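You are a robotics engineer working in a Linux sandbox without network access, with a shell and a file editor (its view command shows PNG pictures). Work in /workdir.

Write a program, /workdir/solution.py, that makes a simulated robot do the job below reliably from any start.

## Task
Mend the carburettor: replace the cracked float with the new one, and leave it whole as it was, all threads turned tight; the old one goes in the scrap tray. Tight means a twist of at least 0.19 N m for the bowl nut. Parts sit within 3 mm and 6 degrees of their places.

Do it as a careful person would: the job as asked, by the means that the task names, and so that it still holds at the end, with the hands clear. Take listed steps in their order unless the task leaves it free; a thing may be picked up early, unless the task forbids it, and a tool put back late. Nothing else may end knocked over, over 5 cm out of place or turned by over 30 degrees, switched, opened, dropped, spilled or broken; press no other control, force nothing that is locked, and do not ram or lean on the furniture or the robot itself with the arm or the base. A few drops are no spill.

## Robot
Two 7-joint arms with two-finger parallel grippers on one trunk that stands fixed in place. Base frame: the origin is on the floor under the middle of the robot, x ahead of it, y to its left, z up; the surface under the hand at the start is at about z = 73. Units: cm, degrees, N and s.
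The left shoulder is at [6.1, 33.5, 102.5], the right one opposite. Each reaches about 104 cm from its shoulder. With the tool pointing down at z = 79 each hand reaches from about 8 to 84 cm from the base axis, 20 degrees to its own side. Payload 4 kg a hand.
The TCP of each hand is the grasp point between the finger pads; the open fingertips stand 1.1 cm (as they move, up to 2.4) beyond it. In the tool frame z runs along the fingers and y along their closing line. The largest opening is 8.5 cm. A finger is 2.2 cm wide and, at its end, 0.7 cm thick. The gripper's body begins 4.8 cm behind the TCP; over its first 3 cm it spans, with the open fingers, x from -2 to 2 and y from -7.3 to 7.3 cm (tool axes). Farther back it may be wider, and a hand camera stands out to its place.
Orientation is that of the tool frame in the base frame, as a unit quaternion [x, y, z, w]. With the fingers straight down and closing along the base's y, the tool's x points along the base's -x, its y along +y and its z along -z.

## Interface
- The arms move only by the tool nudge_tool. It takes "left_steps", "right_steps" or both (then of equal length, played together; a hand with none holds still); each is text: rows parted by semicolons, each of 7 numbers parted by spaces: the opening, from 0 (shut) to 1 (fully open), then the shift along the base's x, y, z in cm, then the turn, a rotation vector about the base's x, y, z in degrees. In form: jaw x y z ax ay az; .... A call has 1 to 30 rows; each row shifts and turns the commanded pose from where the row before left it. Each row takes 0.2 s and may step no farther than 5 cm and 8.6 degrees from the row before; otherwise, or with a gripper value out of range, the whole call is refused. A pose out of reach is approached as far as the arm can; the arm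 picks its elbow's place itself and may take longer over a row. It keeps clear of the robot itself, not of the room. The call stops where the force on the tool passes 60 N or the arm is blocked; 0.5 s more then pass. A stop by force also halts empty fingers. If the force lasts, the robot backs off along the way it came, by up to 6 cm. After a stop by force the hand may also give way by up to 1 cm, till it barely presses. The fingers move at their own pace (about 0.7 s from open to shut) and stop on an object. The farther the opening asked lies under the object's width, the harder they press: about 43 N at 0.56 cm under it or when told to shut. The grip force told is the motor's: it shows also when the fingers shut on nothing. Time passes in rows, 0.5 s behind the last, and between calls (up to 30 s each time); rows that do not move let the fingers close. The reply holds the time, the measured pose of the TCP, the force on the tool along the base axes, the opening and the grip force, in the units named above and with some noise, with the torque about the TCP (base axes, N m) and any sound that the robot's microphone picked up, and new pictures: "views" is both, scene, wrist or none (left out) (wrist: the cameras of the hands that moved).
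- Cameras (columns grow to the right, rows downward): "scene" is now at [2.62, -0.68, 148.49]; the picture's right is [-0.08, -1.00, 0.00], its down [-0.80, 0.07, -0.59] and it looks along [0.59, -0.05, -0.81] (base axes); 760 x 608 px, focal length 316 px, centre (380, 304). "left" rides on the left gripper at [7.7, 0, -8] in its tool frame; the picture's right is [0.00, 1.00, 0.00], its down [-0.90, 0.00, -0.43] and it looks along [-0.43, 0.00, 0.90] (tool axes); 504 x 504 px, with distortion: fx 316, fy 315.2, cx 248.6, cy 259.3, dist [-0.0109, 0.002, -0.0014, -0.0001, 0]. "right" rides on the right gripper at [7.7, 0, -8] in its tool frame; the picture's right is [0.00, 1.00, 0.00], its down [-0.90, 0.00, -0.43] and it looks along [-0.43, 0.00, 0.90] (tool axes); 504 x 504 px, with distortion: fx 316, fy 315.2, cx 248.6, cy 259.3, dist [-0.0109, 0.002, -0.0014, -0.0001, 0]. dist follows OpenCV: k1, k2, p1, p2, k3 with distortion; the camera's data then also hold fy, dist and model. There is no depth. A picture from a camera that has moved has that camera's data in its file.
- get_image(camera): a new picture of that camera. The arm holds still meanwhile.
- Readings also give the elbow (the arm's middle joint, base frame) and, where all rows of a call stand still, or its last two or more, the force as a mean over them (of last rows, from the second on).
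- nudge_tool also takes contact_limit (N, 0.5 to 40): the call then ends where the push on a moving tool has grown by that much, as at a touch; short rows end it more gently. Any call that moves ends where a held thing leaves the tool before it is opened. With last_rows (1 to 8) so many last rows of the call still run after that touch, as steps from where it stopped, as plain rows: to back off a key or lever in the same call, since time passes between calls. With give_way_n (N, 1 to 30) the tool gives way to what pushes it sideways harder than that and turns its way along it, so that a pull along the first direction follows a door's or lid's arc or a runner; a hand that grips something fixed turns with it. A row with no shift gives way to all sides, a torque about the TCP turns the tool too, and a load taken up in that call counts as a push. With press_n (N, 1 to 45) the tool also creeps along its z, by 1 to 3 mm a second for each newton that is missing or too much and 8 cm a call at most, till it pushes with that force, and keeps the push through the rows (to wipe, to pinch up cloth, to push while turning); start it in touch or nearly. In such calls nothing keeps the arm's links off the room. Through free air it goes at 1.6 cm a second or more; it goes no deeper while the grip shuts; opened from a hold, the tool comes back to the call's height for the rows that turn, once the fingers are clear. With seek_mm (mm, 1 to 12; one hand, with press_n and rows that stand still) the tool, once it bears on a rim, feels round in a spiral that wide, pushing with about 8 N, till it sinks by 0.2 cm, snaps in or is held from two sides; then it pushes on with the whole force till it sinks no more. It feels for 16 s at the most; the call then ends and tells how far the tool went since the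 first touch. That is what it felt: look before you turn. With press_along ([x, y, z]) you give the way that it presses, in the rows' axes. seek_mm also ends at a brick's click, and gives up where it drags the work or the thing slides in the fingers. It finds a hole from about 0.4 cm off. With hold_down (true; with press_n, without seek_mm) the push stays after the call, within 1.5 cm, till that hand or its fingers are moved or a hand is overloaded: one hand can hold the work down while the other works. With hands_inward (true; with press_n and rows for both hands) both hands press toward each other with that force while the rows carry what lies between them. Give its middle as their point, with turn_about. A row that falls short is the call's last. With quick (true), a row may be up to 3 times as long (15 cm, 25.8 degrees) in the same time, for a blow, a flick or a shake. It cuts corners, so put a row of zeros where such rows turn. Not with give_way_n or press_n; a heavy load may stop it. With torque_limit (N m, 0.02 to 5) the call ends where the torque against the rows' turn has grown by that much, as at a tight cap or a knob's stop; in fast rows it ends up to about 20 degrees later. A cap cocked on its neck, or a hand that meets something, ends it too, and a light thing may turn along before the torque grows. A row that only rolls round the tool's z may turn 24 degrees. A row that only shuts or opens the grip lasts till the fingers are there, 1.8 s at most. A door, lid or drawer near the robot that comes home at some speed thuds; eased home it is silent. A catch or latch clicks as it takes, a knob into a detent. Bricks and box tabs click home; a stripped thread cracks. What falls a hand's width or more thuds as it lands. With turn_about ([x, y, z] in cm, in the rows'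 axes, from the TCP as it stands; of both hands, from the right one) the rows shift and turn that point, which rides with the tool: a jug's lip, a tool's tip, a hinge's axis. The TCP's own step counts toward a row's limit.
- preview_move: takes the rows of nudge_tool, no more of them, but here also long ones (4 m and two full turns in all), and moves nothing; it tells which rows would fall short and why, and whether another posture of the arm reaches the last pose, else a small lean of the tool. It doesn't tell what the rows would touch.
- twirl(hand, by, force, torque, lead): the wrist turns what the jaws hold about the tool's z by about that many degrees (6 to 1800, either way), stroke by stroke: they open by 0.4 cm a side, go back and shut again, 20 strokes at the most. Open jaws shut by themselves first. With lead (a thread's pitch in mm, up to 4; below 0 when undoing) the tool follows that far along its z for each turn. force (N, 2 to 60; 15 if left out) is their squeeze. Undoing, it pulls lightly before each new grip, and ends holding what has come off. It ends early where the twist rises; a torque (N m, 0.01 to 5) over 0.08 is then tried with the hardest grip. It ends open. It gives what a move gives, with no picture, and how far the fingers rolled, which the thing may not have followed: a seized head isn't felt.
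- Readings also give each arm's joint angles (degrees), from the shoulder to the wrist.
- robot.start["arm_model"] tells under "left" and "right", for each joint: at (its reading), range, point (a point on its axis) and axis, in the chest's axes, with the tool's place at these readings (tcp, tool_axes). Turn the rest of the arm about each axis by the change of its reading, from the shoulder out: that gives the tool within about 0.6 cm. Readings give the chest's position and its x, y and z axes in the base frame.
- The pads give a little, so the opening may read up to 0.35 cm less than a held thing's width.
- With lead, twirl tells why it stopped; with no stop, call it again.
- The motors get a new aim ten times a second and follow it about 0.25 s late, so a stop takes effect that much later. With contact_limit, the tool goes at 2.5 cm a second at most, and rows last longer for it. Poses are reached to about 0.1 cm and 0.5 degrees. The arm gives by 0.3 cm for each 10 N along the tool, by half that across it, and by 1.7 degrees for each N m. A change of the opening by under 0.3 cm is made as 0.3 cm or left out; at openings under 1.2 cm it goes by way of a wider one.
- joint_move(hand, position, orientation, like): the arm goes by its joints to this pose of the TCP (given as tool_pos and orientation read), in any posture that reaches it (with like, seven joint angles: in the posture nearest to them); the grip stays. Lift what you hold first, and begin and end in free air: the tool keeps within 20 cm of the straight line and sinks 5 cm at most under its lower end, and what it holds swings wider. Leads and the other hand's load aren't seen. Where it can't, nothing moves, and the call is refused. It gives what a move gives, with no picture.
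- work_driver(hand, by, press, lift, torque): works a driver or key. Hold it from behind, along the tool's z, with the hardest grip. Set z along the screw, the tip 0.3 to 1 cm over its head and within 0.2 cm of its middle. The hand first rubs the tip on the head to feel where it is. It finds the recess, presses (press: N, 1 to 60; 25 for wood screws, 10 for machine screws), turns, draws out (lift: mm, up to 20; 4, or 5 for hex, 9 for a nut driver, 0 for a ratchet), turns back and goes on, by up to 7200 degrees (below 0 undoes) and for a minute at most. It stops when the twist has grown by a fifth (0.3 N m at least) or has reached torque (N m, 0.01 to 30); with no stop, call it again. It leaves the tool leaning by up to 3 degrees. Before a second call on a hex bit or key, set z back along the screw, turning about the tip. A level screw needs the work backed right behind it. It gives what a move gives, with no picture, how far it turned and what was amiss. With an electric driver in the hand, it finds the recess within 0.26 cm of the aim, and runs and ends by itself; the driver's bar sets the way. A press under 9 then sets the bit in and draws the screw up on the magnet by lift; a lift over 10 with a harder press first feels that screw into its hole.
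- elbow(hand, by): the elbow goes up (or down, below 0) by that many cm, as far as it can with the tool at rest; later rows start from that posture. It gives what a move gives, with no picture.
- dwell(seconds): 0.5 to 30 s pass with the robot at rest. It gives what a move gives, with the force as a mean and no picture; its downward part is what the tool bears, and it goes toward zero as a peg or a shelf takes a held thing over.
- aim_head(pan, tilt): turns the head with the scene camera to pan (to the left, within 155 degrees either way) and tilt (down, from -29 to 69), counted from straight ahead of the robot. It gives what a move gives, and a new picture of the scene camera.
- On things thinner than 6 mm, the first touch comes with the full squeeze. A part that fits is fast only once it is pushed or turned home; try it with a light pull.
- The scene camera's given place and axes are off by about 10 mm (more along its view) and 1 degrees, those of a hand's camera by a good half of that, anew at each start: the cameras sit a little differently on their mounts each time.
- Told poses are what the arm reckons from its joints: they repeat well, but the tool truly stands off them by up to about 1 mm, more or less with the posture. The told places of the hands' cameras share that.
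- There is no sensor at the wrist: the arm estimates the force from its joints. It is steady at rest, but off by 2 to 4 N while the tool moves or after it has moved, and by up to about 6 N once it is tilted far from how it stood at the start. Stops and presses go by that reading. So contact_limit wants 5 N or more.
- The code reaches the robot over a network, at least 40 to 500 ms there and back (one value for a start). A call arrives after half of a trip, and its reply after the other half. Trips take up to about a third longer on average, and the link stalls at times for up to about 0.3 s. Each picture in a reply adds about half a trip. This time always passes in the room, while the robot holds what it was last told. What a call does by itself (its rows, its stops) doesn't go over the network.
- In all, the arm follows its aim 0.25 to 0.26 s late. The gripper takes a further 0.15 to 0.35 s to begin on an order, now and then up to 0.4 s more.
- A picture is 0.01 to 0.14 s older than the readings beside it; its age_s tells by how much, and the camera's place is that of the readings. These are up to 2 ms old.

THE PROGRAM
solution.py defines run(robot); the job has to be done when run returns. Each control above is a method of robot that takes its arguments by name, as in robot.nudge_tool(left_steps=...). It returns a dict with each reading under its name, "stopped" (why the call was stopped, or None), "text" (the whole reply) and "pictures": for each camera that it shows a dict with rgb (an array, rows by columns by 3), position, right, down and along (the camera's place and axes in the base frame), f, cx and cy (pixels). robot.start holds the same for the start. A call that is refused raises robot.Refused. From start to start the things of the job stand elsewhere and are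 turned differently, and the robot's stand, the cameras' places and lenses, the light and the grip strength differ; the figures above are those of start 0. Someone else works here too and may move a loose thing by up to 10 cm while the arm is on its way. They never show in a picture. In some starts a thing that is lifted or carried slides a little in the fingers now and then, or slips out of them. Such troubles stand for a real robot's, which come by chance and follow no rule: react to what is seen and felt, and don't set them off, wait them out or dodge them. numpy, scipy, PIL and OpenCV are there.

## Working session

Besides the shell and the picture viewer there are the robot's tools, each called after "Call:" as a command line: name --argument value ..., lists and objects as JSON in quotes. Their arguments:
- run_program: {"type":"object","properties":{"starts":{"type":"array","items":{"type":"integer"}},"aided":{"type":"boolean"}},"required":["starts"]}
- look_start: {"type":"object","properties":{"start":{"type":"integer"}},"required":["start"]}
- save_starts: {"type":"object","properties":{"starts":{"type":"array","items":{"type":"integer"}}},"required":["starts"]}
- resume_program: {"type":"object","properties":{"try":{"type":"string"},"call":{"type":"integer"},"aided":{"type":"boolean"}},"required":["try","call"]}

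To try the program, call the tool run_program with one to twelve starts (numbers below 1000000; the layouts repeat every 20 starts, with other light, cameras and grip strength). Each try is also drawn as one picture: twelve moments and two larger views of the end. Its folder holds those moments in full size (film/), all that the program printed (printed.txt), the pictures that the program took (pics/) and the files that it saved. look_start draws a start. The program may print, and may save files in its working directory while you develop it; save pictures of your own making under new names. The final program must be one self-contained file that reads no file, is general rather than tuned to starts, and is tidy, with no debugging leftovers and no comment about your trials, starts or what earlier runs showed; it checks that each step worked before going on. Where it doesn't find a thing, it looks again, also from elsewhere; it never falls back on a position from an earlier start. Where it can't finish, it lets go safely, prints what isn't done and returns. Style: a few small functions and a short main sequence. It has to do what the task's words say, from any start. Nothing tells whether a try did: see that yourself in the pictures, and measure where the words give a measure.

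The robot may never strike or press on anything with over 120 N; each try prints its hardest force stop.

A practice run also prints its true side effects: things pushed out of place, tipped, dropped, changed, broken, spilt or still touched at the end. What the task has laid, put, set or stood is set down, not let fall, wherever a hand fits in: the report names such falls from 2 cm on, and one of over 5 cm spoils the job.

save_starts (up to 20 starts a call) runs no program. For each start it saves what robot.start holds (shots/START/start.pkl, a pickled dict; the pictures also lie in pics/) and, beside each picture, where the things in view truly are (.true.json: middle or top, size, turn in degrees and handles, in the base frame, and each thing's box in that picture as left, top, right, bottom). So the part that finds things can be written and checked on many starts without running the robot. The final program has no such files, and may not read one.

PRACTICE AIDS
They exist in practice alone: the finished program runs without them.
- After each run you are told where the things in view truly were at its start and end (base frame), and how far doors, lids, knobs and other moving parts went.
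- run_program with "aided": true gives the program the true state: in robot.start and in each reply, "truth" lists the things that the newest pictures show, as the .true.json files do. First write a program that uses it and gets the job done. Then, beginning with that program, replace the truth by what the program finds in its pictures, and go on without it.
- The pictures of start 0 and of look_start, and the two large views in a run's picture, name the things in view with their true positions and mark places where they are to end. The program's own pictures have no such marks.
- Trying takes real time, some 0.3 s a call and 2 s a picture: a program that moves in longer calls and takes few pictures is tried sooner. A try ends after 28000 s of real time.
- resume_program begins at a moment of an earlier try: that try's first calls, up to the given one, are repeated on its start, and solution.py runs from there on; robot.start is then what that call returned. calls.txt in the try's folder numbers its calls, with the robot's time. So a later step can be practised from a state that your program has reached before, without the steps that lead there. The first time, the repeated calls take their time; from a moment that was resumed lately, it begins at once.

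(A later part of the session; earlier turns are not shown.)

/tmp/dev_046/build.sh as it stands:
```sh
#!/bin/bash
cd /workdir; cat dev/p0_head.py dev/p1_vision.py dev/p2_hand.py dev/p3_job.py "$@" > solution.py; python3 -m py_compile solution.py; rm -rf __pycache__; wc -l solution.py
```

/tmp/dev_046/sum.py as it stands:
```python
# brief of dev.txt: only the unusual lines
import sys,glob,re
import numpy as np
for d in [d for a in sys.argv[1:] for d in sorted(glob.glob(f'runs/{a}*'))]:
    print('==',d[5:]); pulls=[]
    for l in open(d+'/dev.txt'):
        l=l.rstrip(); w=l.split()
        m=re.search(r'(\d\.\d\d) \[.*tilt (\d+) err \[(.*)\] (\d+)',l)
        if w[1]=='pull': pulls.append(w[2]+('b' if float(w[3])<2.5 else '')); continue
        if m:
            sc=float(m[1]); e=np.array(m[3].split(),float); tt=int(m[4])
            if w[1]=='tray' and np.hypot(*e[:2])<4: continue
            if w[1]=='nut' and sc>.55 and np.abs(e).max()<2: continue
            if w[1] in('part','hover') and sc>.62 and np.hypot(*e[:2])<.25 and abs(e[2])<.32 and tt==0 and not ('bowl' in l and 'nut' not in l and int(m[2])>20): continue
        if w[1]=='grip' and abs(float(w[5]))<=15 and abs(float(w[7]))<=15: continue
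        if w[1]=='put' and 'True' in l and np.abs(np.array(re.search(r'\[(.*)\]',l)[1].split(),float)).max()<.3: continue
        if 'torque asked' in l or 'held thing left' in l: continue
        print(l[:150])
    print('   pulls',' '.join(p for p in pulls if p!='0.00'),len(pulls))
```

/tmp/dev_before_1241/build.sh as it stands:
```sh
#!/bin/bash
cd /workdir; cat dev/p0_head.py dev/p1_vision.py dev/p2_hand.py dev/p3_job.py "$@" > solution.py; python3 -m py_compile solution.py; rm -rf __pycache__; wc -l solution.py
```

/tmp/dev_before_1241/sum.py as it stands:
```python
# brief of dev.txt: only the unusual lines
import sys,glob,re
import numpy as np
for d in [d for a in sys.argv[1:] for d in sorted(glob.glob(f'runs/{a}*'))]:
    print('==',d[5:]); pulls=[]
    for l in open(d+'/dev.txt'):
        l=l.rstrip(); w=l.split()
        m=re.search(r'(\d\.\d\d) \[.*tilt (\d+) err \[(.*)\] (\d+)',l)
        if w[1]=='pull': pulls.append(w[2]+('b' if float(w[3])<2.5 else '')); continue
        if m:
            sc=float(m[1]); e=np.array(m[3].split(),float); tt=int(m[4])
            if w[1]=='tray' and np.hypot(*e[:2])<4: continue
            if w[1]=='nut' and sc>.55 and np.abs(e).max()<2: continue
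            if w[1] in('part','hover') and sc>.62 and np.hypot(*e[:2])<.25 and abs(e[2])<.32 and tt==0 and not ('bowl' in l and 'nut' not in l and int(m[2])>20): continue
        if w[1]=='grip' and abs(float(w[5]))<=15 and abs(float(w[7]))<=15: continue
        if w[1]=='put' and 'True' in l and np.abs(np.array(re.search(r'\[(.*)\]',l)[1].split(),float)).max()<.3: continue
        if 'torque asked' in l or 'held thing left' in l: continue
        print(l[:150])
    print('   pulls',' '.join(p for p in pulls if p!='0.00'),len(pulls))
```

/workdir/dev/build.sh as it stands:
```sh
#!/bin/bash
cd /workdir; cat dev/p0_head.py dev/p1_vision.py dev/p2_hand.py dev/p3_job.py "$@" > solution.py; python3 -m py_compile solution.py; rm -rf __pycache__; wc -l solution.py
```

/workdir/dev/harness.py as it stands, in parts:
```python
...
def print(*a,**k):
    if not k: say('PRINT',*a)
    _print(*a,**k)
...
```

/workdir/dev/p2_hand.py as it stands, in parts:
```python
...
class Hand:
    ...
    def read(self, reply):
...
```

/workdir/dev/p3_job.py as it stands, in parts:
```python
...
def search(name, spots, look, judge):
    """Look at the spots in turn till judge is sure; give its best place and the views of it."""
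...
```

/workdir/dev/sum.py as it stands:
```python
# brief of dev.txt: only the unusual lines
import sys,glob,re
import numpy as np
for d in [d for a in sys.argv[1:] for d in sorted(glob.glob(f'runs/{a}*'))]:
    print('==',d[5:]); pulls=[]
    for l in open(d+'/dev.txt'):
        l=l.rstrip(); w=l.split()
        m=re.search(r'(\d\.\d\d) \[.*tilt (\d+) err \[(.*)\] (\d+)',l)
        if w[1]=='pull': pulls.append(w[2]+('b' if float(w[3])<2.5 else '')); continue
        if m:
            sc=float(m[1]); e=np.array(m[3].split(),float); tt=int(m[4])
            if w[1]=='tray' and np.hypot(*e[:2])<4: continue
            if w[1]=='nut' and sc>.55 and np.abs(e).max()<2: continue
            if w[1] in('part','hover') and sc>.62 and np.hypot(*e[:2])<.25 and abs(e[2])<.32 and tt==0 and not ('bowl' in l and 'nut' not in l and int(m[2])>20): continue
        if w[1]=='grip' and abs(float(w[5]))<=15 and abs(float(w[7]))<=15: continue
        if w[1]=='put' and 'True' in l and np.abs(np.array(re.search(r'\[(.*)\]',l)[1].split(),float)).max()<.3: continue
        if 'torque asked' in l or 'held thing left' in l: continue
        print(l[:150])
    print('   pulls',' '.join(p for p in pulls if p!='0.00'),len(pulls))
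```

```bash
cd /workdir; python3 dev/sum.py 060 | cut -c1-140; python3 - <<'EOF'
import glob,re,numpy as np
for d in sorted(glob.glob('/workdir/runs/060_*')):
    L=open(d+'/calls.log').read().split('\n')
    Q=np.array([eval(re.search(r' q (\[.*?\])',l)[1]) for l in L if ' q [' in l])
    tw=''.join('T' if 'torque asked' in l else '-' for l in L if ' twirl ' in l)
    print(d[-4:],Q[0],Q[1],Q[2:-2].min(0),Q[2:-2].max(0),tw)
EOF
python3 /tmp/inner.py 060; cp /tmp/m.png /tmp/m60.png; mkdir -p /tmp/skip; sed -i 's/    n=int(d.split(.start.)\[1\]); x,y=B\[n%20\]; F=/    if "Stopped" in open(d+"\/printed.txt").read(): continue\n&/' /tmp/inner.py; python3 /tmp/inner.py 051; python3 -c "
import cv2,numpy as np
a,b=cv2.imread('/tmp/m60.png'),cv2.imread('/tmp/m.png'); w=max(a.shape[1],b.shape[1]); p=lambda i:np.pad(i,((0,0),(0,w-i.shape[1]),(0,0)))
cv2.imwrite('/tmp/m.png',np.vstack([p(a),p(b)]))"
```

```text
== 060_start2505
  69 nut top 84.30
  89 part 16 new float 0.28 [59.28  4.73 82.48] tilt 95 err [15.68  1.73  8.48] 0
 100 part 20 new float 0.09 [89.1  -7.7  76.57] tilt 108 err [ 45.5  -10.7    2.57] 0
 112 part 24 new float 0.54 [44.18  1.99 74.89] tilt 54 err [ 0.58 -1.01  0.89] 0
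 330 hover 45 bowl nut 0.92 [58.97  4.88 84.2 ] tilt 0 err [-0.23 -0.12  0.  ] 0
 556 part 89 cracked float 0.70 [70.79 16.81 74.6 ] tilt 15 err [-0.31 -0.09  0.2 ] 0
 607    stop nudge_tool stopped in row 2 (left hand): it sank and bears again, or is held from two sides; the commanded pose is now th
 662    stop nudge_tool stopped in row 2 (left hand): it sank and bears again, or is held from two sides; the commanded pose is now th
 754    stop nudge_tool stopped in row 2 (left hand): it sank and bears again, or is held from two sides; the commanded pose is now th
 812    stop nudge_tool stopped in row 2 (left hand): it sank and bears again, or is held from two sides; the commanded pose is now th
1073 nut top 84.32
1100 PRINT The carburettor is mended.
   pulls 0.01 0.22 0.17 0.00b 13
== 060_start2606
  91 nut top 84.39
 638 put cracked float True miss [ 0.03 -0.07  0.5 ] lean -15
1232 nut top 84.41
1266 PRINT The carburettor is mended.
   pulls 0.21 0.30 0.00b 13
== 060_start6212
 102 nut top 84.30
 375 PRINT bowl nut: it slipped out of the fingers
 759    stop nudge_tool stopped in row 2 (right hand): it sank and bears again, or is held from two sides; the commanded pose is now t
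 923 PRINT bowl nut: it slipped out of the fingers
 988 put bowl nut True miss [-0.01 -0.03  0.34] lean -2
1256 nut top 84.29
1289 PRINT The carburettor is mended.
   pulls 0.01 0.22 0.25 -0.02b 13
== 060_start6616
  76 nut top 84.29
 290 part 32 bowl nut 0.92 [59.41 10.15 84.19] tilt 1 err [ 0.21  0.15 -0.01] 0
 346 part 41 bowl nut 0.92 [46.6  12.15 73.77] tilt 1 err [0.2  0.15 0.07] 0
 389 PRINT float bowl: it slipped out of the fingers
 469 part 67 jet baffle 0.87 [49.64 18.84 73.63] tilt 8 err [0.24 0.14 0.13] 0
 598    stop nudge_tool stopped in row 2 (left hand): it sank and bears again, or is held from two sides; the commanded pose is now th
 626 part 99 jet baffle 0.87 [49.62 18.86 73.65] tilt 173 err [0.22 0.16 0.15] 0
 658    stop nudge_tool stopped in row 2 (left hand): it sank and bears again, or is held from two sides; the commanded pose is now th
 749    stop nudge_tool stopped in row 2 (left hand): it sank and bears again, or is held from two sides; the commanded pose is now th
 780 part 119 bowl nut 0.92 [46.59 12.19 73.74] tilt 3 err [0.19 0.19 0.04] 0
 791 hover 121 bowl nut 0.00 [46.76 12.37 73.69] tilt 0 err [ 1.06 -7.83 -0.01] 0
 791 PRINT bowl nut: it is no longer there
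 809 part 125 bowl nut 0.92 [45.93 20.3  73.73] tilt 2 err [0.23 0.1  0.03] 0
1110 nut top 84.31
1125 part 139 cracked float 0.67 [71.7  22.41 74.54] tilt 16 err [0.3  0.31 0.14] 0
1138 PRINT The carburettor is mended.
   pulls 0.17 0.19 0.00b 13
== 060_start7011
  75 nut top 84.23
 518 put cracked float True miss [0.   0.09 0.35] lean -10
1051 nut top 84.23
1078 PRINT The carburettor is mended.
   pulls 0.13 0.24 0.00b 13
== 060_start7034
  81 nut top 84.24
 618 part 81 cracked float 0.69 [71.05 16.7  74.52] tilt 12 err [-0.25 -0.1   0.12] 0
 767    stop nudge_tool stopped in row 2 (left hand): it sank and bears again, or is held from two sides; the commanded pose is now th
 848 hover 111 float bowl 0.01 [46.42  0.12 75.14] tilt 0 err [ 6.52 -4.98 -0.06] 0
 848 PRINT float bowl: it is no longer there
 989    stop nudge_tool stopped in row 2 (left hand): it sank and bears again, or is held from two sides; the commanded pose is now th
1281 nut top 84.25
1298 part 139 cracked float 0.70 [71.23 16.44 74.4 ] tilt 11 err [-0.07 -0.36  0.  ] 0
1313 PRINT The carburettor is mended.
   pulls 0.01 0.01 0.18 0.12 0.00b 13
== 060_start7071
  79 nut top 84.25
 678    stop nudge_tool stopped in row 2 (left hand): it sank and bears again, or is held from two sides; the commanded pose is now th
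1118 nut top 84.24
1148 PRINT The carburettor is mended.
   pulls 0.25 0.25 0.00b 13
== 060_start7076
  72 nut top 84.27
  93 part 16 new float 0.90 [72.31  6.59 74.16] tilt 2 err [-0.29 -0.01  0.16] 0
 658    stop nudge_tool stopped in row 2 (left hand): it sank and bears again, or is held from two sides; the commanded pose is now th
1068 nut top 84.27
1096 PRINT The carburettor is mended.
   pulls 0.16 0.20 0.00b 13
2505 [-54.9  22.6 -42.8  82.   15.2  81.5 126.6] [-54.1  22.2 -41.6  82.   14.7  81.3 127.1] [ -43.7   19.   -64.6   31.   -52.6   36.3 -115. ] [ 78.1  68.6  78.  102.9  55.7  98.1 164.3] --TT
2606 [-54.8  22.6 -42.6  82.1  15.   81.4 126.7] [-54.7  22.5 -42.5  82.1  15.2  81.4 126.5] [ -56.3   22.4  -84.9   32.2  -53.2   37.6 -166.5] [ 54.4  70.9  64.3 107.8  61.2  98.5 126.4] --TT
6212 [-54.2  22.3 -42.2  82.2  15.2  81.3 126.7] [-54.8  22.5 -42.9  82.1  15.3  81.4 126.6] [ -54.6   22.1  -98.7   33.1  -54.5   44.9 -172.4] [ 62.2  67.9  68.4 115.3  68.9  98.5 127. ] --TT
6616 [-54.8  22.5 -42.8  82.   15.4  81.5 126.4] [-54.4  22.3 -42.3  82.2  15.2  81.2 126.6] [ -45.8   19.5  -77.2   30.7  -55.8   27.8 -118.7] [ 68.   67.5  68.6 112.2  63.7  98.  160.6] --TT
7011 [-55.   22.4 -43.   82.3  15.1  81.2 126.5] [-54.9  22.6 -42.8  81.9  15.2  81.6 126.6] [ -39.9   18.2  -55.2   28.4  -75.9   52.5 -115.5] [ 72.   77.5  98.8  91.7  49.1 101.8 165.8] --TT
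7034 [-50.7  20.9 -35.9  82.3  12.4  80.6 129. ] [-54.6  22.5 -42.4  81.9  15.   81.5 126.8] [ -43.4   19.2  -62.5   31.5  -61.6   36.1 -115.8] [ 80.4  70.7  86.2 108.5  54.1  98.4 164.9] --TT
7071 [-54.5  22.3 -42.   82.2  14.8  81.1 126.9] [-54.5  22.5 -42.2  81.9  15.   81.5 126.7] [ -39.7   18.4  -56.4   29.7  -70.3   46.8 -116.3] [ 72.   74.5  93.4  91.9  50.1  99.2 160.3] --TT
7076 [-54.8  22.5 -42.6  82.   15.   81.4 126.7] [-54.7  22.3 -42.5  82.2  15.1  81.2 126.7] [ -45.9   19.4  -76.7   32.4  -52.7   32.6 -119.7] [ 73.6  67.8  72.4 105.6  64.2  98.5 161.5] --TT
```

View /tmp/m.png

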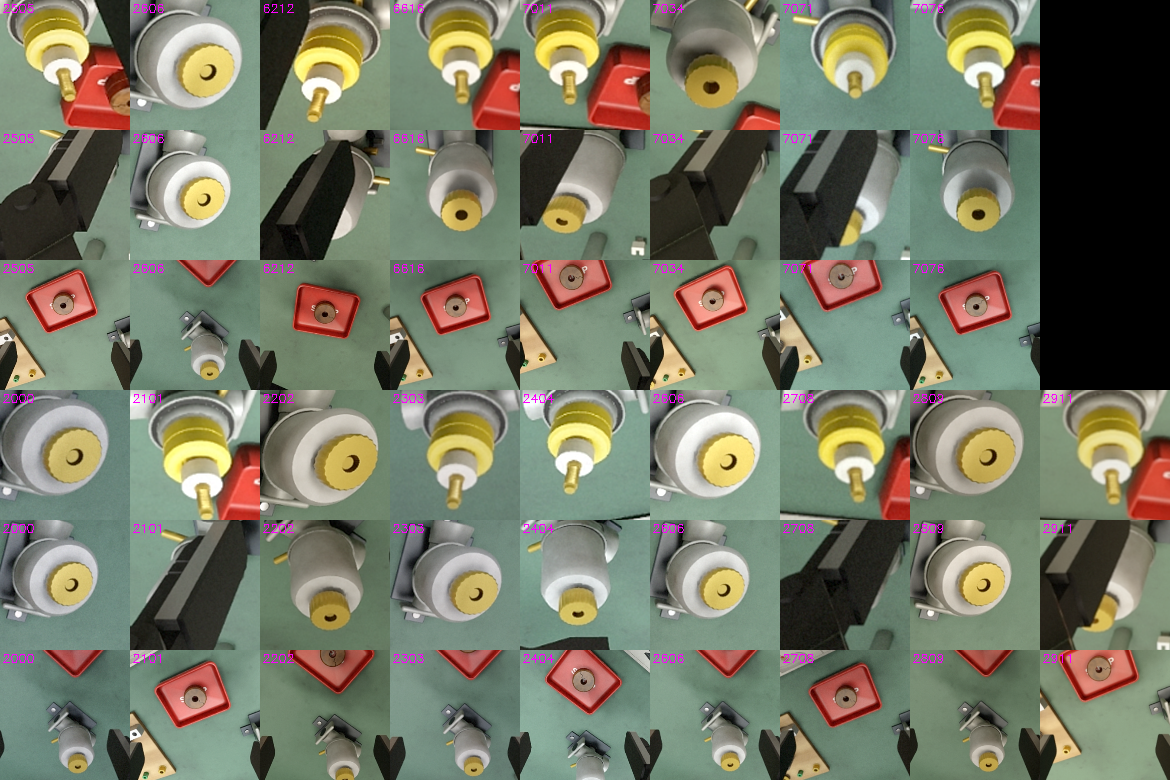

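```bash
cd /workdir; dev/build.sh; cp solution.py dev/final_v2.py; diff dev/final_v1.py solution.py; awk 'length>120{print FILENAME": "FNR}' solution.py; python3 -m pyflakes solution.py 2>&1 | head; grep -n "open(\|pickle\|truth" solution.py
```

```text
803 solution.py
41a42,43
> PARKED = np.array([45.0, 52.0, 106.0])     # the left TCP; the right one opposite
> POSTURE = [-50, 25, -50, 85, 20, 85, 140]  # elbow up and out, so that the joints have room for the whole bench
275a278
>         self.parked = PARKED * (1, self.sign, 1)
377a381,389
>     def get_ready(self):
>         """Park in the working posture, whichever the arm is in."""
>         turn = attitude(self.yaw_for(self.parked, 40), 0).as_quat()
>         try:
>             self.read(self.robot.joint_move(hand=self.side, position=self.parked.tolist(), orientation=turn.tolist(),
>                                             like=POSTURE))
>         except self.robot.Refused:
>             self.park()
> 
379,380c391
<         point = [32, 45 * self.sign, 108]
<         self.move(point, self.yaw_for(point, 40), 0)
---
>         self.move(self.parked, self.yaw_for(self.parked, 40), 0)
771c782,783
<     right.park()
---
>     right.get_ready()
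>     left.get_ready()
python3.13: No module named pyflakes
```

Call:
run_program --starts '[31005,32112,33213,34314,35415,36516,37617,38718,39819,40900,41101,42202]'

```text
start 31005: the program ran to its end; ended at 1129 s after 467 calls; force stops 0; side effects: none; picture: runs/061_start31005/film.png
truly, at the start (base frame, cm): new float middle [43.6, 3.0, 74.0], turned -165.0 degrees; float bowl middle [59.2, 5.0, 80.7], turned -90.0 degrees; bowl nut middle [59.2, 5.0, 83.6], turned -90.0 degrees; scrap tray top [71.2, 17.0, 73.4], turned -90.0 degrees; flange nut middle [57.9, 31.0, 74.8], turned -90.0 degrees; variator boss middle [56.7, -16.0, 74.9], turned -90.0 degrees; stem seal middle [57.9, 35.5, 74.8], turned -90.0 degrees; outer valve spring middle [63.6, 35.0, 75.9], turned -90.0 degrees; spring seat middle [57.9, 40.3, 75.2], turned -90.0 degrees; plate slide middle [62.2, -15.8, 73.8], turned -90.0 degrees; inner valve spring middle [63.6, 40.3, 75.9], turned -90.0 degrees; rocker carrier middle [69.5, 33.2, 75.1], turned -90.0 degrees; plate slide middle [66.7, -15.8, 73.8], turned -90.0 degrees; scrap tray middle [71.2, 17.0, 74.2], turned -90.0 degrees; spring retainer middle [69.7, 40.7, 74.8], turned -90.0 degrees; plate slide middle [71.2, -15.8, 73.8], turned -90.0 degrees
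truly, at the end (base frame, cm): float bowl middle [59.1, 5.0, 80.7], turned -171.0 degrees; bowl nut middle [59.2, 5.0, 83.6], turned -127.0 degrees; cracked float middle [71.2, 16.9, 74.4], turned -56.0 degrees; scrap tray top [71.2, 17.0, 73.4], turned -90.0 degrees; roller weight middle [56.7, -49.0, 74.7], turned -90.0 degrees; roller weight middle [56.7, -44.5, 74.7], turned -90.0 degrees; lapped cylinder head middle [64.0, 51.6, 80.6], turned -90.0 degrees; spring seat middle [57.9, 62.7, 75.2], turned -90.0 degrees; spring seat middle [57.9, 40.3, 75.2], turned -90.0 degrees; roller weight middle [56.7, -40.0, 74.7], turned -90.0 degrees; roller weight middle [61.7, -49.0, 74.7], turned -90.0 degrees; roller weight middle [61.7, -44.5, 74.7], turned -90.0 degrees; roller holder middle [59.2, -44.5, 73.5], turned -90.0 degrees; inner valve spring middle [63.6, 62.7, 75.9], turned -90.0 degrees; inner valve spring middle [63.6, 40.3, 75.9], turned -90.0 degrees; parts board middle [63.9, 51.5, 74.2], turned -90.0 degrees
The carburettor is mended.

start 32112: the program ran to its end; ended at 1268 s after 458 calls; force stops 0; side effects: none; picture: runs/061_start32112/film.png
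truly, at the start (base frame, cm): new float middle [59.0, -15.8, 74.0], turned 1.0 degrees; float bowl middle [54.2, -5.0, 80.7], turned -90.0 degrees; bowl nut middle [54.2, -5.0, 83.6], turned -90.0 degrees; scrap tray top [44.7, -15.4, 73.4], turned -66.0 degrees; variator boss middle [51.7, -26.0, 74.9], turned -90.0 degrees; roller weight middle [51.7, -50.0, 74.7], turned -90.0 degrees; roller weight middle [56.7, -50.0, 74.7], turned -90.0 degrees; plate slide middle [57.2, -25.9, 73.8], turned -90.0 degrees; plate slide middle [61.7, -25.9, 73.8], turned -90.0 degrees; roller weight middle [51.7, -54.5, 74.7], turned -90.0 degrees; roller weight middle [56.7, -54.5, 74.7], turned -90.0 degrees; roller holder middle [54.2, -54.5, 73.5], turned -90.0 degrees; plate slide middle [66.2, -25.9, 73.8], turned -90.0 degrees; roller weight middle [51.7, -59.0, 74.7], turned -90.0 degrees; flange nut middle [52.9, 21.0, 74.8], turned -90.0 degrees; roller weight middle [56.7, -59.0, 74.7], turned -90.0 degrees
truly, at the end (base frame, cm): new float middle [54.3, -5.0, 80.1], turned 14.0 degrees; float bowl middle [54.2, -5.0, 80.7], turned -161.0 degrees; bowl nut middle [54.2, -5.0, 83.6], turned -119.0 degrees; cracked float middle [44.7, -15.3, 74.4], turned -56.0 degrees; scrap tray top [44.7, -15.4, 73.4], turned -67.0 degrees; spring seat middle [52.9, 52.7, 75.2], turned -90.0 degrees; roller weight middle [51.7, -50.0, 74.7], turned -90.0 degrees; roller weight middle [51.7, -54.5, 74.7], turned -90.0 degrees; roller weight middle [51.7, -59.0, 74.7], turned -90.0 degrees; inner valve spring middle [58.6, 52.7, 75.9], turned -90.0 degrees; roller weight middle [56.7, -50.0, 74.7], turned -90.0 degrees; roller weight middle [56.7, -54.5, 74.7], turned -90.0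 degrees; lapped cylinder head middle [59.1, 41.6, 80.6], turned -90.0 degrees; roller holder middle [54.2, -54.5, 73.5], turned -90.0 degrees; roller weight middle [56.7, -59.0, 74.7], turned -90.0 degrees; spring retainer middle [64.7, 52.3, 74.8], turned -90.0 degrees
The carburettor is mended.

start 33213: the program ran to its end; ended at 1303 s after 509 calls; force stops 0; side effects: none; picture: runs/061_start33213/film.png
truly, at the start (base frame, cm): new float middle [35.6, -10.4, 74.0], turned -114.0 degrees; float bowl middle [54.2, -10.0, 80.7], turned -90.0 degrees; bowl nut middle [54.2, -10.0, 83.6], turned -90.0 degrees; scrap tray top [66.2, 2.0, 73.4], turned -90.0 degrees; variator boss middle [51.7, -31.0, 74.9], turned -90.0 degrees; plate slide middle [57.2, -30.8, 73.8], turned -90.0 degrees; plate slide middle [61.7, -30.8, 73.8], turned -90.0 degrees; flange nut middle [52.9, 16.0, 74.8], turned -90.0 degrees; stem seal middle [52.9, 20.5, 74.8], turned -90.0 degrees; spring seat middle [52.9, 25.3, 75.2], turned -90.0 degrees; plate slide middle [66.2, -30.8, 73.8], turned -90.0 degrees; outer valve spring middle [58.6, 20.0, 75.9], turned -90.0 degrees; inner valve spring middle [58.6, 25.3, 75.9], turned -90.0 degrees; rocker carrier middle [64.5, 18.2, 75.1], turned -90.0 degrees; spring retainer middle [64.7, 25.7, 74.8], turned -90.0 degrees; lapped cylinder head middle [59.0, 36.6, 80.6], turned -90.0 degrees
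truly, at the end (base frame, cm): new float middle [54.2, -9.9, 80.1], turned -138.0 degrees; float bowl middle [54.3, -10.0, 80.7], turned -90.0 degrees; bowl nut middle [54.2, -10.0, 83.6], turned -116.0 degrees; cracked float middle [66.2, 1.8, 74.4], turned 56.0 degrees; scrap tray top [66.2, 2.0, 73.4], turned -90.0 degrees; spring seat middle [52.9, 47.7, 75.2], turned -90.0 degrees; roller weight middle [51.7, -55.0, 74.7], turned -90.0 degrees; roller weight middle [51.7, -59.5, 74.7], turned -90.0 degrees; inner valve spring middle [58.6, 47.7, 75.9], turned -90.0 degrees; roller weight middle [56.7, -55.0, 74.7], turned -90.0 degrees; roller weight middle [51.7, -64.0, 74.7], turned -90.0 degrees; roller weight middle [56.7, -59.5, 74.7], turned -90.0 degrees; roller holder middle [54.2, -59.5, 73.5], turned -90.0 degrees; roller weight middle [56.7, -64.0, 74.7], turned -90.0 degrees; lapped cylinder head middle [59.0, 36.6, 80.6], turned -90.0 degrees; spring retainer middle [64.7, 47.3, 74.8], turned -90.0 degrees
jet baffle: it is no longer there
The carburettor is mended.

start 34314: the program ran to its end; ended at 1329 s after 467 calls; force stops 0; side effects: none; picture: runs/061_start34314/film.png
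truly, at the start (base frame, cm): new float middle [54.8, -6.3, 74.0], turned 131.0 degrees; float bowl middle [59.2, 5.0, 80.7], turned -90.0 degrees; bowl nut middle [59.2, 5.0, 83.6], turned -90.0 degrees; scrap tray top [71.2, 17.0, 73.4], turned -90.0 degrees; variator boss middle [56.7, -16.0, 74.9], turned -90.0 degrees; flange nut middle [57.9, 31.0, 74.8], turned -90.0 degrees; stem seal middle [57.9, 35.5, 74.8], turned -90.0 degrees; outer valve spring middle [63.6, 35.0, 75.9], turned -90.0 degrees; spring seat middle [57.9, 40.3, 75.2], turned -90.0 degrees; plate slide middle [62.2, -15.8, 73.8], turned -90.0 degrees; inner valve spring middle [63.6, 40.3, 75.9], turned -90.0 degrees; plate slide middle [66.7, -15.8, 73.8], turned -90.0 degrees; roller weight middle [56.7, -40.0, 74.7], turned -90.0 degrees; rocker carrier middle [69.5, 33.2, 75.1], turned -90.0 degrees; roller weight middle [61.7, -40.0, 74.7], turned -90.0 degrees; plate slide middle [71.2, -15.8, 73.8], turned -90.0 degrees
truly, at the end (base frame, cm): float bowl middle [59.2, 5.0, 80.7], turned -63.0 degrees; bowl nut middle [59.2, 5.0, 83.6], turned -113.0 degrees; cracked float middle [71.3, 16.9, 74.4], turned -43.0 degrees; scrap tray top [71.2, 17.0, 73.4], turned -90.0 degrees; roller weight middle [56.7, -49.0, 74.7], turned -90.0 degrees; roller weight middle [56.7, -44.5, 74.7], turned -90.0 degrees; lapped cylinder head middle [64.0, 51.6, 80.6], turned -90.0 degrees; spring seat middle [57.9, 62.7, 75.2], turned -90.0 degrees; spring seat middle [57.9, 40.3, 75.2], turned -90.0 degrees; roller weight middle [56.7, -40.0, 74.7], turned -90.0 degrees; roller weight middle [61.7, -49.0, 74.7], turned -90.0 degrees; roller weight middle [61.7, -44.5, 74.7], turned -90.0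 degrees; roller holder middle [59.2, -44.5, 73.5], turned -90.0 degrees; inner valve spring middle [63.6, 62.7, 75.9], turned -90.0 degrees; inner valve spring middle [63.6, 40.3, 75.9], turned -90.0 degrees; stem seal middle [57.9, 35.5, 74.8], turned -90.0 degrees
float bowl: it slipped out of the fingers
The carburettor is mended.

start 35415: the program ran to its end; ended at 1705 s after 804 calls; force stops 0; side effects: gear seat1 tipped; carb nut on the floor; gear seat1 was pushed out of place; picture: runs/061_start35415/film.png
truly, at the start (base frame, cm): new float middle [45.1, -15.6, 74.0], turned -77.0 degrees; float bowl middle [54.2, 0.0, 80.7], turned -90.0 degrees; bowl nut middle [54.2, 0.0, 83.6], turned -90.0 degrees; scrap tray top [66.2, 12.0, 73.4], turned -90.0 degrees; flange nut middle [52.9, 26.0, 74.8], turned -90.0 degrees; stem seal middle [52.9, 30.5, 74.8], turned -90.0 degrees; outer valve spring middle [58.6, 30.0, 75.9], turned -90.0 degrees; spring seat middle [52.9, 35.3, 75.2], turned -90.0 degrees; inner valve spring middle [58.6, 35.3, 75.9], turned -90.0 degrees; rocker carrier middle [64.5, 28.2, 75.1], turned -90.0 degrees; variator boss middle [51.7, -21.0, 74.9], turned -90.0 degrees; spring retainer middle [64.7, 35.7, 74.8], turned -90.0 degrees; lapped cylinder head middle [59.1, 46.6, 80.6], turned -90.0 degrees; scrap tray middle [66.2, 12.0, 74.2], turned -90.0 degrees; plate slide middle [57.2, -20.9, 73.8], turned -90.0 degrees; plate slide middle [61.7, -20.9, 73.8], turned -90.0 degrees
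truly, at the end (base frame, cm): float bowl middle [54.2, 0.1, 80.7], turned -132.0 degrees; cracked float middle [67.2, 12.4, 74.4], turned -143.0 degrees; scrap tray top [66.5, 12.1, 73.4], turned -90.0 degrees; roller weight middle [51.7, -54.0, 74.7], turned -90.0 degrees; roller weight middle [51.7, -49.5, 74.7], turned -90.0 degrees; spring seat middle [52.9, 57.7, 75.2], turned -90.0 degrees; lapped cylinder head middle [59.1, 46.6, 80.6], turned -90.0 degrees; roller weight middle [51.7, -45.0, 74.7], turned -90.0 degrees; inner valve spring middle [58.6, 57.7, 75.9], turned -90.0 degrees; roller weight middle [56.7, -54.0, 74.7], turned -90.0 degrees; roller weight middle [56.7, -49.5, 74.7], turned -90.0 degrees; roller holder middle [54.2, -49.5, 73.5], turned -90.0 degrees; roller weight middle [56.7, -45.0, 74.7], turned -90.0 degrees; parts board middle [58.9, 46.5, 74.2], turned -90.0 degrees; inner valve spring middle [58.6, 35.3, 75.9], turned -90.0 degrees; spring retainer middle [64.7, 57.3, 74.8], turned -90.0 degrees
bowl nut: the fingers did not close on it
bowl nut: something is in the fingers' way
bowl nut: something is in the fingers' way
bowl nut: something is in the fingers' way
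bowl nut: something is in the fingers' way
bowl nut: something is in the fingers' way
bowl nut: something is in the fingers' way
bowl nut: something is in the fingers' way
bowl nut: something is in the fingers' way
bowl nut: the fingers did not close on it
bowl nut: the fingers did not close on it
Stopped, as the bowl nut could not be brought to its place. Not done: tighten the nut, see that the cracked float is still in the tray.

start 36516: the program ran to its end; ended at 1182 s after 454 calls; force stops 0; side effects: none; picture: runs/061_start36516/film.png
truly, at the start (base frame, cm): new float middle [72.6, 6.6, 74.0], turned -139.0 degrees; float bowl middle [59.2, 10.0, 80.7], turned -90.0 degrees; bowl nut middle [59.2, 10.0, 83.6], turned -90.0 degrees; scrap tray top [71.2, 22.0, 73.4], turned -90.0 degrees; variator boss middle [56.7, -11.0, 74.9], turned -90.0 degrees; plate slide middle [62.2, -10.9, 73.8], turned -90.0 degrees; flange nut middle [57.9, 36.0, 74.8], turned -90.0 degrees; plate slide middle [66.7, -10.9, 73.8], turned -90.0 degrees; roller weight middle [56.7, -35.0, 74.7], turned -90.0 degrees
truly, at the end (base frame, cm): float bowl middle [59.2, 9.9, 80.7], turned -89.0 degrees; bowl nut middle [59.2, 10.0, 83.6], turned -108.0 degrees; cracked float middle [71.1, 21.7, 74.4], turned -67.0 degrees; scrap tray top [71.2, 22.0, 73.4], turned -90.0 degrees; spring seat middle [57.9, 45.3, 75.2], turned -90.0 degrees; roller weight middle [56.7, -44.0, 74.7], turned -90.0 degrees; lapped cylinder head middle [64.1, 56.6, 80.6], turned -90.0 degrees; stem seal middle [57.9, 40.5, 74.8], turned -90.0 degrees; roller weight middle [56.7, -39.5, 74.7], turned -90.0 degrees; inner valve spring middle [63.6, 45.3, 75.9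], turned -90.0 degrees; roller weight middle [61.7, -44.0, 74.7], turned -90.0 degrees; spring seat middle [57.9, 67.7, 75.2], turned -90.0 degrees; outer valve spring middle [63.6, 40.0, 75.9], turned -90.0 degrees; flange nut middle [57.9, 36.0, 74.8], turned -90.0 degrees; roller weight middle [56.7, -35.0, 74.7], turned -90.0 degrees; roller weight middle [61.7, -39.5, 74.7], turned -90.0 degrees
The carburettor is mended.

start 37617: the program ran to its end; ended at 1192 s after 485 calls; force stops 0; side effects: none; picture: runs/061_start37617/film.png
truly, at the start (base frame, cm): new float middle [40.6, -9.1, 74.0], turned -100.0 degrees; float bowl middle [59.2, 0.0, 80.7], turned -90.0 degrees; bowl nut middle [59.2, 0.0, 83.6], turned -90.0 degrees; scrap tray top [71.2, 12.0, 73.4], turned -90.0 degrees; flange nut middle [57.9, 26.0, 74.8], turned -90.0 degrees; stem seal middle [57.9, 30.5, 74.8], turned -90.0 degrees; outer valve spring middle [63.6, 30.0, 75.9], turned -90.0 degrees; spring seat middle [57.9, 35.3, 75.2], turned -90.0 degrees; inner valve spring middle [63.6, 35.3, 75.9], turned -90.0 degrees; variator boss middle [56.7, -21.0, 74.9], turned -90.0 degrees; rocker carrier middle [69.5, 28.2, 75.1], turned -90.0 degrees; scrap tray middle [71.2, 12.0, 74.2], turned -90.0 degrees; plate slide middle [62.2, -20.8, 73.8], turned -90.0 degrees; spring retainer middle [69.7, 35.7, 74.8], turned -90.0 degrees
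truly, at the end (base frame, cm): float bowl middle [59.1, 0.0, 80.7], turned -87.0 degrees; bowl nut middle [59.2, 0.0, 83.6], turned -117.0 degrees; cracked float middle [71.0, 12.0, 74.4], turned -116.0 degrees; scrap tray top [71.2, 12.0, 73.4], turned -90.0 degrees; roller weight middle [56.7, -54.0, 74.7], turned -90.0 degrees; roller weight middle [56.7, -49.5, 74.7], turned -90.0 degrees; spring seat middle [57.9, 57.7, 75.2], turned -90.0 degrees; roller weight middle [56.7, -45.0, 74.7], turned -90.0 degrees; lapped cylinder head middle [64.0, 46.6, 80.6], turned -90.0 degrees; roller weight middle [61.7, -54.0, 74.7], turned -90.0 degrees; roller weight middle [61.7, -49.5, 74.7], turned -90.0 degrees; roller holder middle [59.2, -49.5, 73.5], turned -90.0 degrees; inner valve spring middle [63.6, 57.7, 75.9], turned -90.0 degrees; roller weight middle [61.7, -45.0, 74.7], turned -90.0 degrees; spring seat middle [57.9, 35.3, 75.2], turned -90.0 degrees; parts board middle [63.9, 46.5, 74.2], turned -90.0 degrees
The carburettor is mended.

start 38718: the program ran to its end; ended at 1136 s after 468 calls; force stops 0; side effects: none; picture: runs/061_start38718/film.png
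truly, at the start (base frame, cm): new float middle [73.5, -13.8, 74.0], turned -145.0 degrees; float bowl middle [59.2, -10.0, 80.7], turned -90.0 degrees; bowl nut middle [59.2, -10.0, 83.6], turned -90.0 degrees; scrap tray top [71.2, 2.0, 73.4], turned -90.0 degrees; variator boss middle [56.7, -31.0, 74.9], turned -90.0 degrees; flange nut middle [57.9, 16.0, 74.8], turned -90.0 degrees; plate slide middle [62.2, -30.8, 73.8], turned -90.0 degrees; stem seal middle [57.9, 20.5, 74.8], turned -90.0 degrees; outer valve spring middle [63.6, 20.0, 75.9], turned -90.0 degrees; spring seat middle [57.9, 25.3, 75.2], turned -90.0 degrees; plate slide middle [66.7, -30.8, 73.8], turned -90.0 degrees; inner valve spring middle [63.6, 25.3, 75.9], turned -90.0 degrees; plate slide middle [71.2, -30.8, 73.8], turned -90.0 degrees; rocker carrier middle [69.5, 18.2, 75.1], turned -90.0 degrees; scrap tray middle [71.2, 2.0, 74.2], turned -90.0 degrees; roller weight middle [56.7, -55.0, 74.7], turned -90.0 degrees
truly, at the end (base frame, cm): new float middle [59.3, -10.0, 80.1], turned 103.0 degrees; float bowl middle [59.3, -10.0, 80.7], turned -50.0 degrees; bowl nut middle [59.2, -10.0, 83.6], turned -125.0 degrees; cracked float middle [71.2, 1.9, 74.4], turned 55.0 degrees; scrap tray top [71.2, 2.0, 73.4], turned -90.0 degrees; roller weight middle [56.7, -55.0, 74.7], turned -90.0 degrees; spring seat middle [57.9, 47.7, 75.2], turned -90.0 degrees; roller weight middle [56.7, -59.5, 74.7], turned -90.0 degrees; roller weight middle [56.7, -64.0, 74.7], turned -90.0 degrees; roller weight middle [61.7, -55.0, 74.7], turned -90.0 degrees; inner valve spring middle [63.6, 47.7, 75.9], turned -90.0 degrees; roller weight middle [61.7, -59.5, 74.7], turned -90.0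 degrees; roller holder middle [59.2, -59.5, 73.5], turned -90.0 degrees; roller weight middle [61.7, -64.0, 74.7], turned -90.0 degrees; lapped cylinder head middle [64.0, 36.6, 80.6], turned -90.0 degrees; variator boss middle [56.7, -31.0, 74.9], turned -90.0 degrees
The carburettor is mended.

start 39819: the program ran to its end; ended at 1549 s after 640 calls; force stops 0; side effects: none; picture: runs/061_start39819/film.png
truly, at the start (base frame, cm): new float middle [48.4, -2.7, 74.0], turned 18.0 degrees; float bowl middle [59.2, 5.0, 80.7], turned -90.0 degrees; bowl nut middle [59.2, 5.0, 83.6], turned -90.0 degrees; scrap tray top [66.0, -5.7, 73.4], turned -80.0 degrees; flange nut middle [57.9, 31.0, 74.8], turned -90.0 degrees; stem seal middle [57.9, 35.5, 74.8], turned -90.0 degrees; outer valve spring middle [63.6, 35.0, 75.9], turned -90.0 degrees; spring seat middle [57.9, 40.3, 75.2], turned -90.0 degrees; variator boss middle [56.7, -16.0, 74.9], turned -90.0 degrees; inner valve spring middle [63.6, 40.3, 75.9], turned -90.0 degrees; rocker carrier middle [69.5, 33.2, 75.1], turned -90.0 degrees; plate slide middle [62.2, -15.9, 73.8], turned -90.0 degrees; spring retainer middle [69.7, 40.7, 74.8], turned -90.0 degrees; plate slide middle [66.7, -15.9, 73.8], turned -90.0 degrees; lapped cylinder head middle [64.1, 51.6, 80.6], turned -90.0 degrees; roller weight middle [56.7, -40.0, 74.7], turned -90.0 degrees
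truly, at the end (base frame, cm): float bowl middle [59.3, 5.0, 80.7], turned -100.0 degrees; bowl nut middle [59.2, 5.0, 83.6], turned -114.0 degrees; cracked float middle [65.7, -5.6, 74.4], turned -85.0 degrees; scrap tray top [66.0, -5.7, 73.4], turned -80.0 degrees; roller weight middle [56.7, -49.0, 74.7], turned -90.0 degrees; roller weight middle [56.7, -44.5, 74.7], turned -90.0 degrees; lapped cylinder head middle [64.1, 51.6, 80.6], turned -90.0 degrees; spring seat middle [57.9, 62.7, 75.2], turned -90.0 degrees; roller weight middle [56.7, -40.0, 74.7], turned -90.0 degrees; spring seat middle [57.9, 40.3, 75.2], turned -90.0 degrees; roller weight middle [61.7, -49.0, 74.7], turned -90.0 degrees; roller weight middle [61.7, -44.5, 74.7], turned -90.0 degrees; roller holder middle [59.2, -44.5, 73.5], turned -90.0 degrees; inner valve spring middle [63.6, 62.7, 75.9], turned -90.0 degrees; inner valve spring middle [63.6, 40.3, 75.9], turned -90.0 degrees; roller weight middle [61.7, -40.0, 74.7], turned -90.0 degrees
jet baffle: it slipped out of the fingers
new float: it slipped out of the fingers
jet baffle: the fingers did not close on it
jet baffle: it takes no hold this way up
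The carburettor is mended.

start 40900: the program ran to its end; ended at 1166 s after 462 calls; force stops 0; side effects: none; picture: runs/061_start40900/film.png
truly, at the start (base frame, cm): new float middle [70.4, -9.2, 74.0], turned 51.0 degrees; float bowl middle [59.2, -5.0, 80.7], turned -90.0 degrees; bowl nut middle [59.2, -5.0, 83.6], turned -90.0 degrees; scrap tray top [71.2, 7.0, 73.4], turned -90.0 degrees; flange nut middle [57.9, 21.0, 74.8], turned -90.0 degrees; stem seal middle [57.9, 25.5, 74.8], turned -90.0 degrees; outer valve spring middle [63.6, 25.0, 75.9], turned -90.0 degrees; spring seat middle [57.9, 30.3, 75.2], turned -90.0 degrees; inner valve spring middle [63.6, 30.3, 75.9], turned -90.0 degrees; rocker carrier middle [69.5, 23.2, 75.1], turned -90.0 degrees; variator boss middle [56.7, -26.0, 74.9], turned -90.0 degrees; spring retainer middle [69.7, 30.7, 74.8], turned -90.0 degrees; lapped cylinder head middle [64.1, 41.6, 80.6], turned -90.0 degrees; scrap tray middle [71.2, 7.0, 74.2], turned -90.0 degrees; plate slide middle [62.2, -25.9, 73.8], turned -90.0 degrees; parts board middle [63.9, 41.5, 74.2], turned -90.0 degrees
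truly, at the end (base frame, cm): new float middle [59.3, -4.9, 80.1], turned 28.0 degrees; float bowl middle [59.2, -4.9, 80.7], turned -40.0 degrees; bowl nut middle [59.2, -5.0, 83.6], turned -116.0 degrees; cracked float middle [70.8, 6.6, 74.4], turned -86.0 degrees; scrap tray top [71.2, 7.0, 73.4], turned -90.0 degrees; roller weight middle [56.7, -50.0, 74.7], turned -90.0 degrees; roller weight middle [56.7, -54.5, 74.7], turned -90.0 degrees; spring seat middle [57.9, 52.7, 75.2], turned -90.0 degrees; roller weight middle [56.7, -59.0, 74.7], turned -90.0 degrees; inner valve spring middle [63.6, 52.7, 75.9], turned -90.0 degrees; roller weight middle [61.7, -50.0, 74.7], turned -90.0 degrees; roller weight middle [61.7, -54.5, 74.7], turned -90.0 degrees; roller holder middle [59.2, -54.5, 73.5], turned -90.0 degrees; roller weight middle [61.7, -59.0, 74.7], turned -90.0 degrees; lapped cylinder head middle [64.1, 41.6, 80.6], turned -90.0 degrees; parts board middle [63.9, 41.5, 74.2], turned -90.0 degrees
The carburettor is mended.

start 41101: the program ran to its end; ended at 1576 s after 552 calls; force stops 0; side effects: none; picture: runs/061_start41101/film.png
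truly, at the start (base frame, cm): new float middle [64.8, -5.3, 74.0], turned 72.0 degrees; float bowl middle [59.2, 5.0, 80.7], turned -90.0 degrees; bowl nut middle [59.2, 5.0, 83.6], turned -90.0 degrees; scrap tray top [71.2, 17.0, 73.4], turned -90.0 degrees; variator boss middle [56.7, -16.0, 74.9], turned -90.0 degrees; plate slide middle [62.2, -15.9, 73.8], turned -90.0 degrees; plate slide middle [66.7, -15.9, 73.8], turned -90.0 degrees; flange nut middle [57.9, 31.0, 74.8], turned -90.0 degrees; plate slide middle [71.2, -15.9, 73.8], turned -90.0 degrees; stem seal middle [57.9, 35.5, 74.8], turned -90.0 degrees
truly, at the end (base frame, cm): float bowl middle [59.3, 5.0, 80.7], turned -55.0 degrees; bowl nut middle [59.2, 5.0, 83.6], turned -31.0 degrees; cracked float middle [71.3, 17.1, 74.4], turned -126.0 degrees; scrap tray top [71.2, 17.0, 73.4], turned -90.0 degrees; roller weight middle [56.7, -49.0, 74.7], turned -90.0 degrees; roller weight middle [56.7, -44.5, 74.7], turned -90.0 degrees; lapped cylinder head middle [64.1, 51.6, 80.6], turned -90.0 degrees; spring seat middle [57.9, 62.7, 75.2], turned -90.0 degrees; spring seat middle [57.9, 40.3, 75.2], turned -90.0 degrees; roller weight middle [56.7, -40.0, 74.7], turned -90.0 degrees; roller weight middle [61.7, -49.0, 74.7], turned -90.0 degrees; roller weight middle [61.7, -44.5, 74.7], turned -90.0 degrees; roller holder middle [59.2, -44.5, 73.5], turned -90.0 degrees; inner valve spring middle [63.6, 62.7, 75.9], turned -90.0 degrees; inner valve spring middle [63.6, 40.3, 75.9], turned -90.0 degrees; roller weight middle [61.7, -40.0, 74.7], turned -90.0 degrees
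bowl nut: it slipped out of the fingers
float bowl: it slipped out of the fingers
bowl nut: it takes no hold this way up
bowl nut: it slipped out of the fingers
The carburettor is mended.

start 42202: the program ran to its end; ended at 1356 s after 485 calls; force stops 0; side effects: none; picture: runs/061_start42202/film.png
truly, at the start (base frame, cm): new float middle [69.5, -10.7, 74.0], turned -19.0 degrees; float bowl middle [59.2, -10.0, 80.7], turned -90.0 degrees; bowl nut middle [59.2, -10.0, 83.6], turned -90.0 degrees; scrap tray top [71.2, 2.0, 73.4], turned -90.0 degrees; flange nut middle [57.9, 16.0, 74.8], turned -90.0 degrees; stem seal middle [57.9, 20.5, 74.8], turned -90.0 degrees; spring seat middle [57.9, 25.3, 75.2], turned -90.0 degrees; outer valve spring middle [63.6, 20.0, 75.9], turned -90.0 degrees; inner valve spring middle [63.6, 25.3, 75.9], turned -90.0 degrees; rocker carrier middle [69.5, 18.2, 75.1], turned -90.0 degrees; variator boss middle [56.7, -31.0, 74.9], turned -90.0 degrees; spring retainer middle [69.7, 25.7, 74.8], turned -90.0 degrees; lapped cylinder head middle [64.0, 36.6, 80.6], turned -90.0 degrees; scrap tray middle [71.2, 2.0, 74.2], turned -90.0 degrees
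truly, at the end (base frame, cm): new float middle [59.3, -9.9, 80.1], turned -25.0 degrees; float bowl middle [59.2, -9.9, 80.7], turned -69.0 degrees; bowl nut middle [59.2, -10.0, 83.6], turned -126.0 degrees; cracked float middle [71.5, 1.8, 74.4], turned 51.0 degrees; scrap tray top [71.2, 2.0, 73.4], turned -90.0 degrees; roller weight middle [56.7, -55.0, 74.7], turned -90.0 degrees; spring seat middle [57.9, 47.7, 75.2], turned -90.0 degrees; roller weight middle [56.7, -59.5, 74.7], turned -90.0 degrees; roller weight middle [56.7, -64.0, 74.7], turned -90.0 degrees; inner valve spring middle [63.6, 47.7, 75.9], turned -90.0 degrees; roller weight middle [61.7, -55.0, 74.7], turned -90.0 degrees; roller weight middle [61.7, -59.5, 74.7], turned -90.0 degrees; roller holder middle [59.2, -59.5, 73.5], turned -90.0 degrees; roller weight middle [61.7, -64.0, 74.7], turned -90.0 degrees; lapped cylinder head middle [64.0, 36.6, 80.6], turned -90.0 degrees; variator boss middle [56.7, -31.0, 74.9], turned -90.0 degrees
float bowl: it is no longer there
The carburettor is mended.
```

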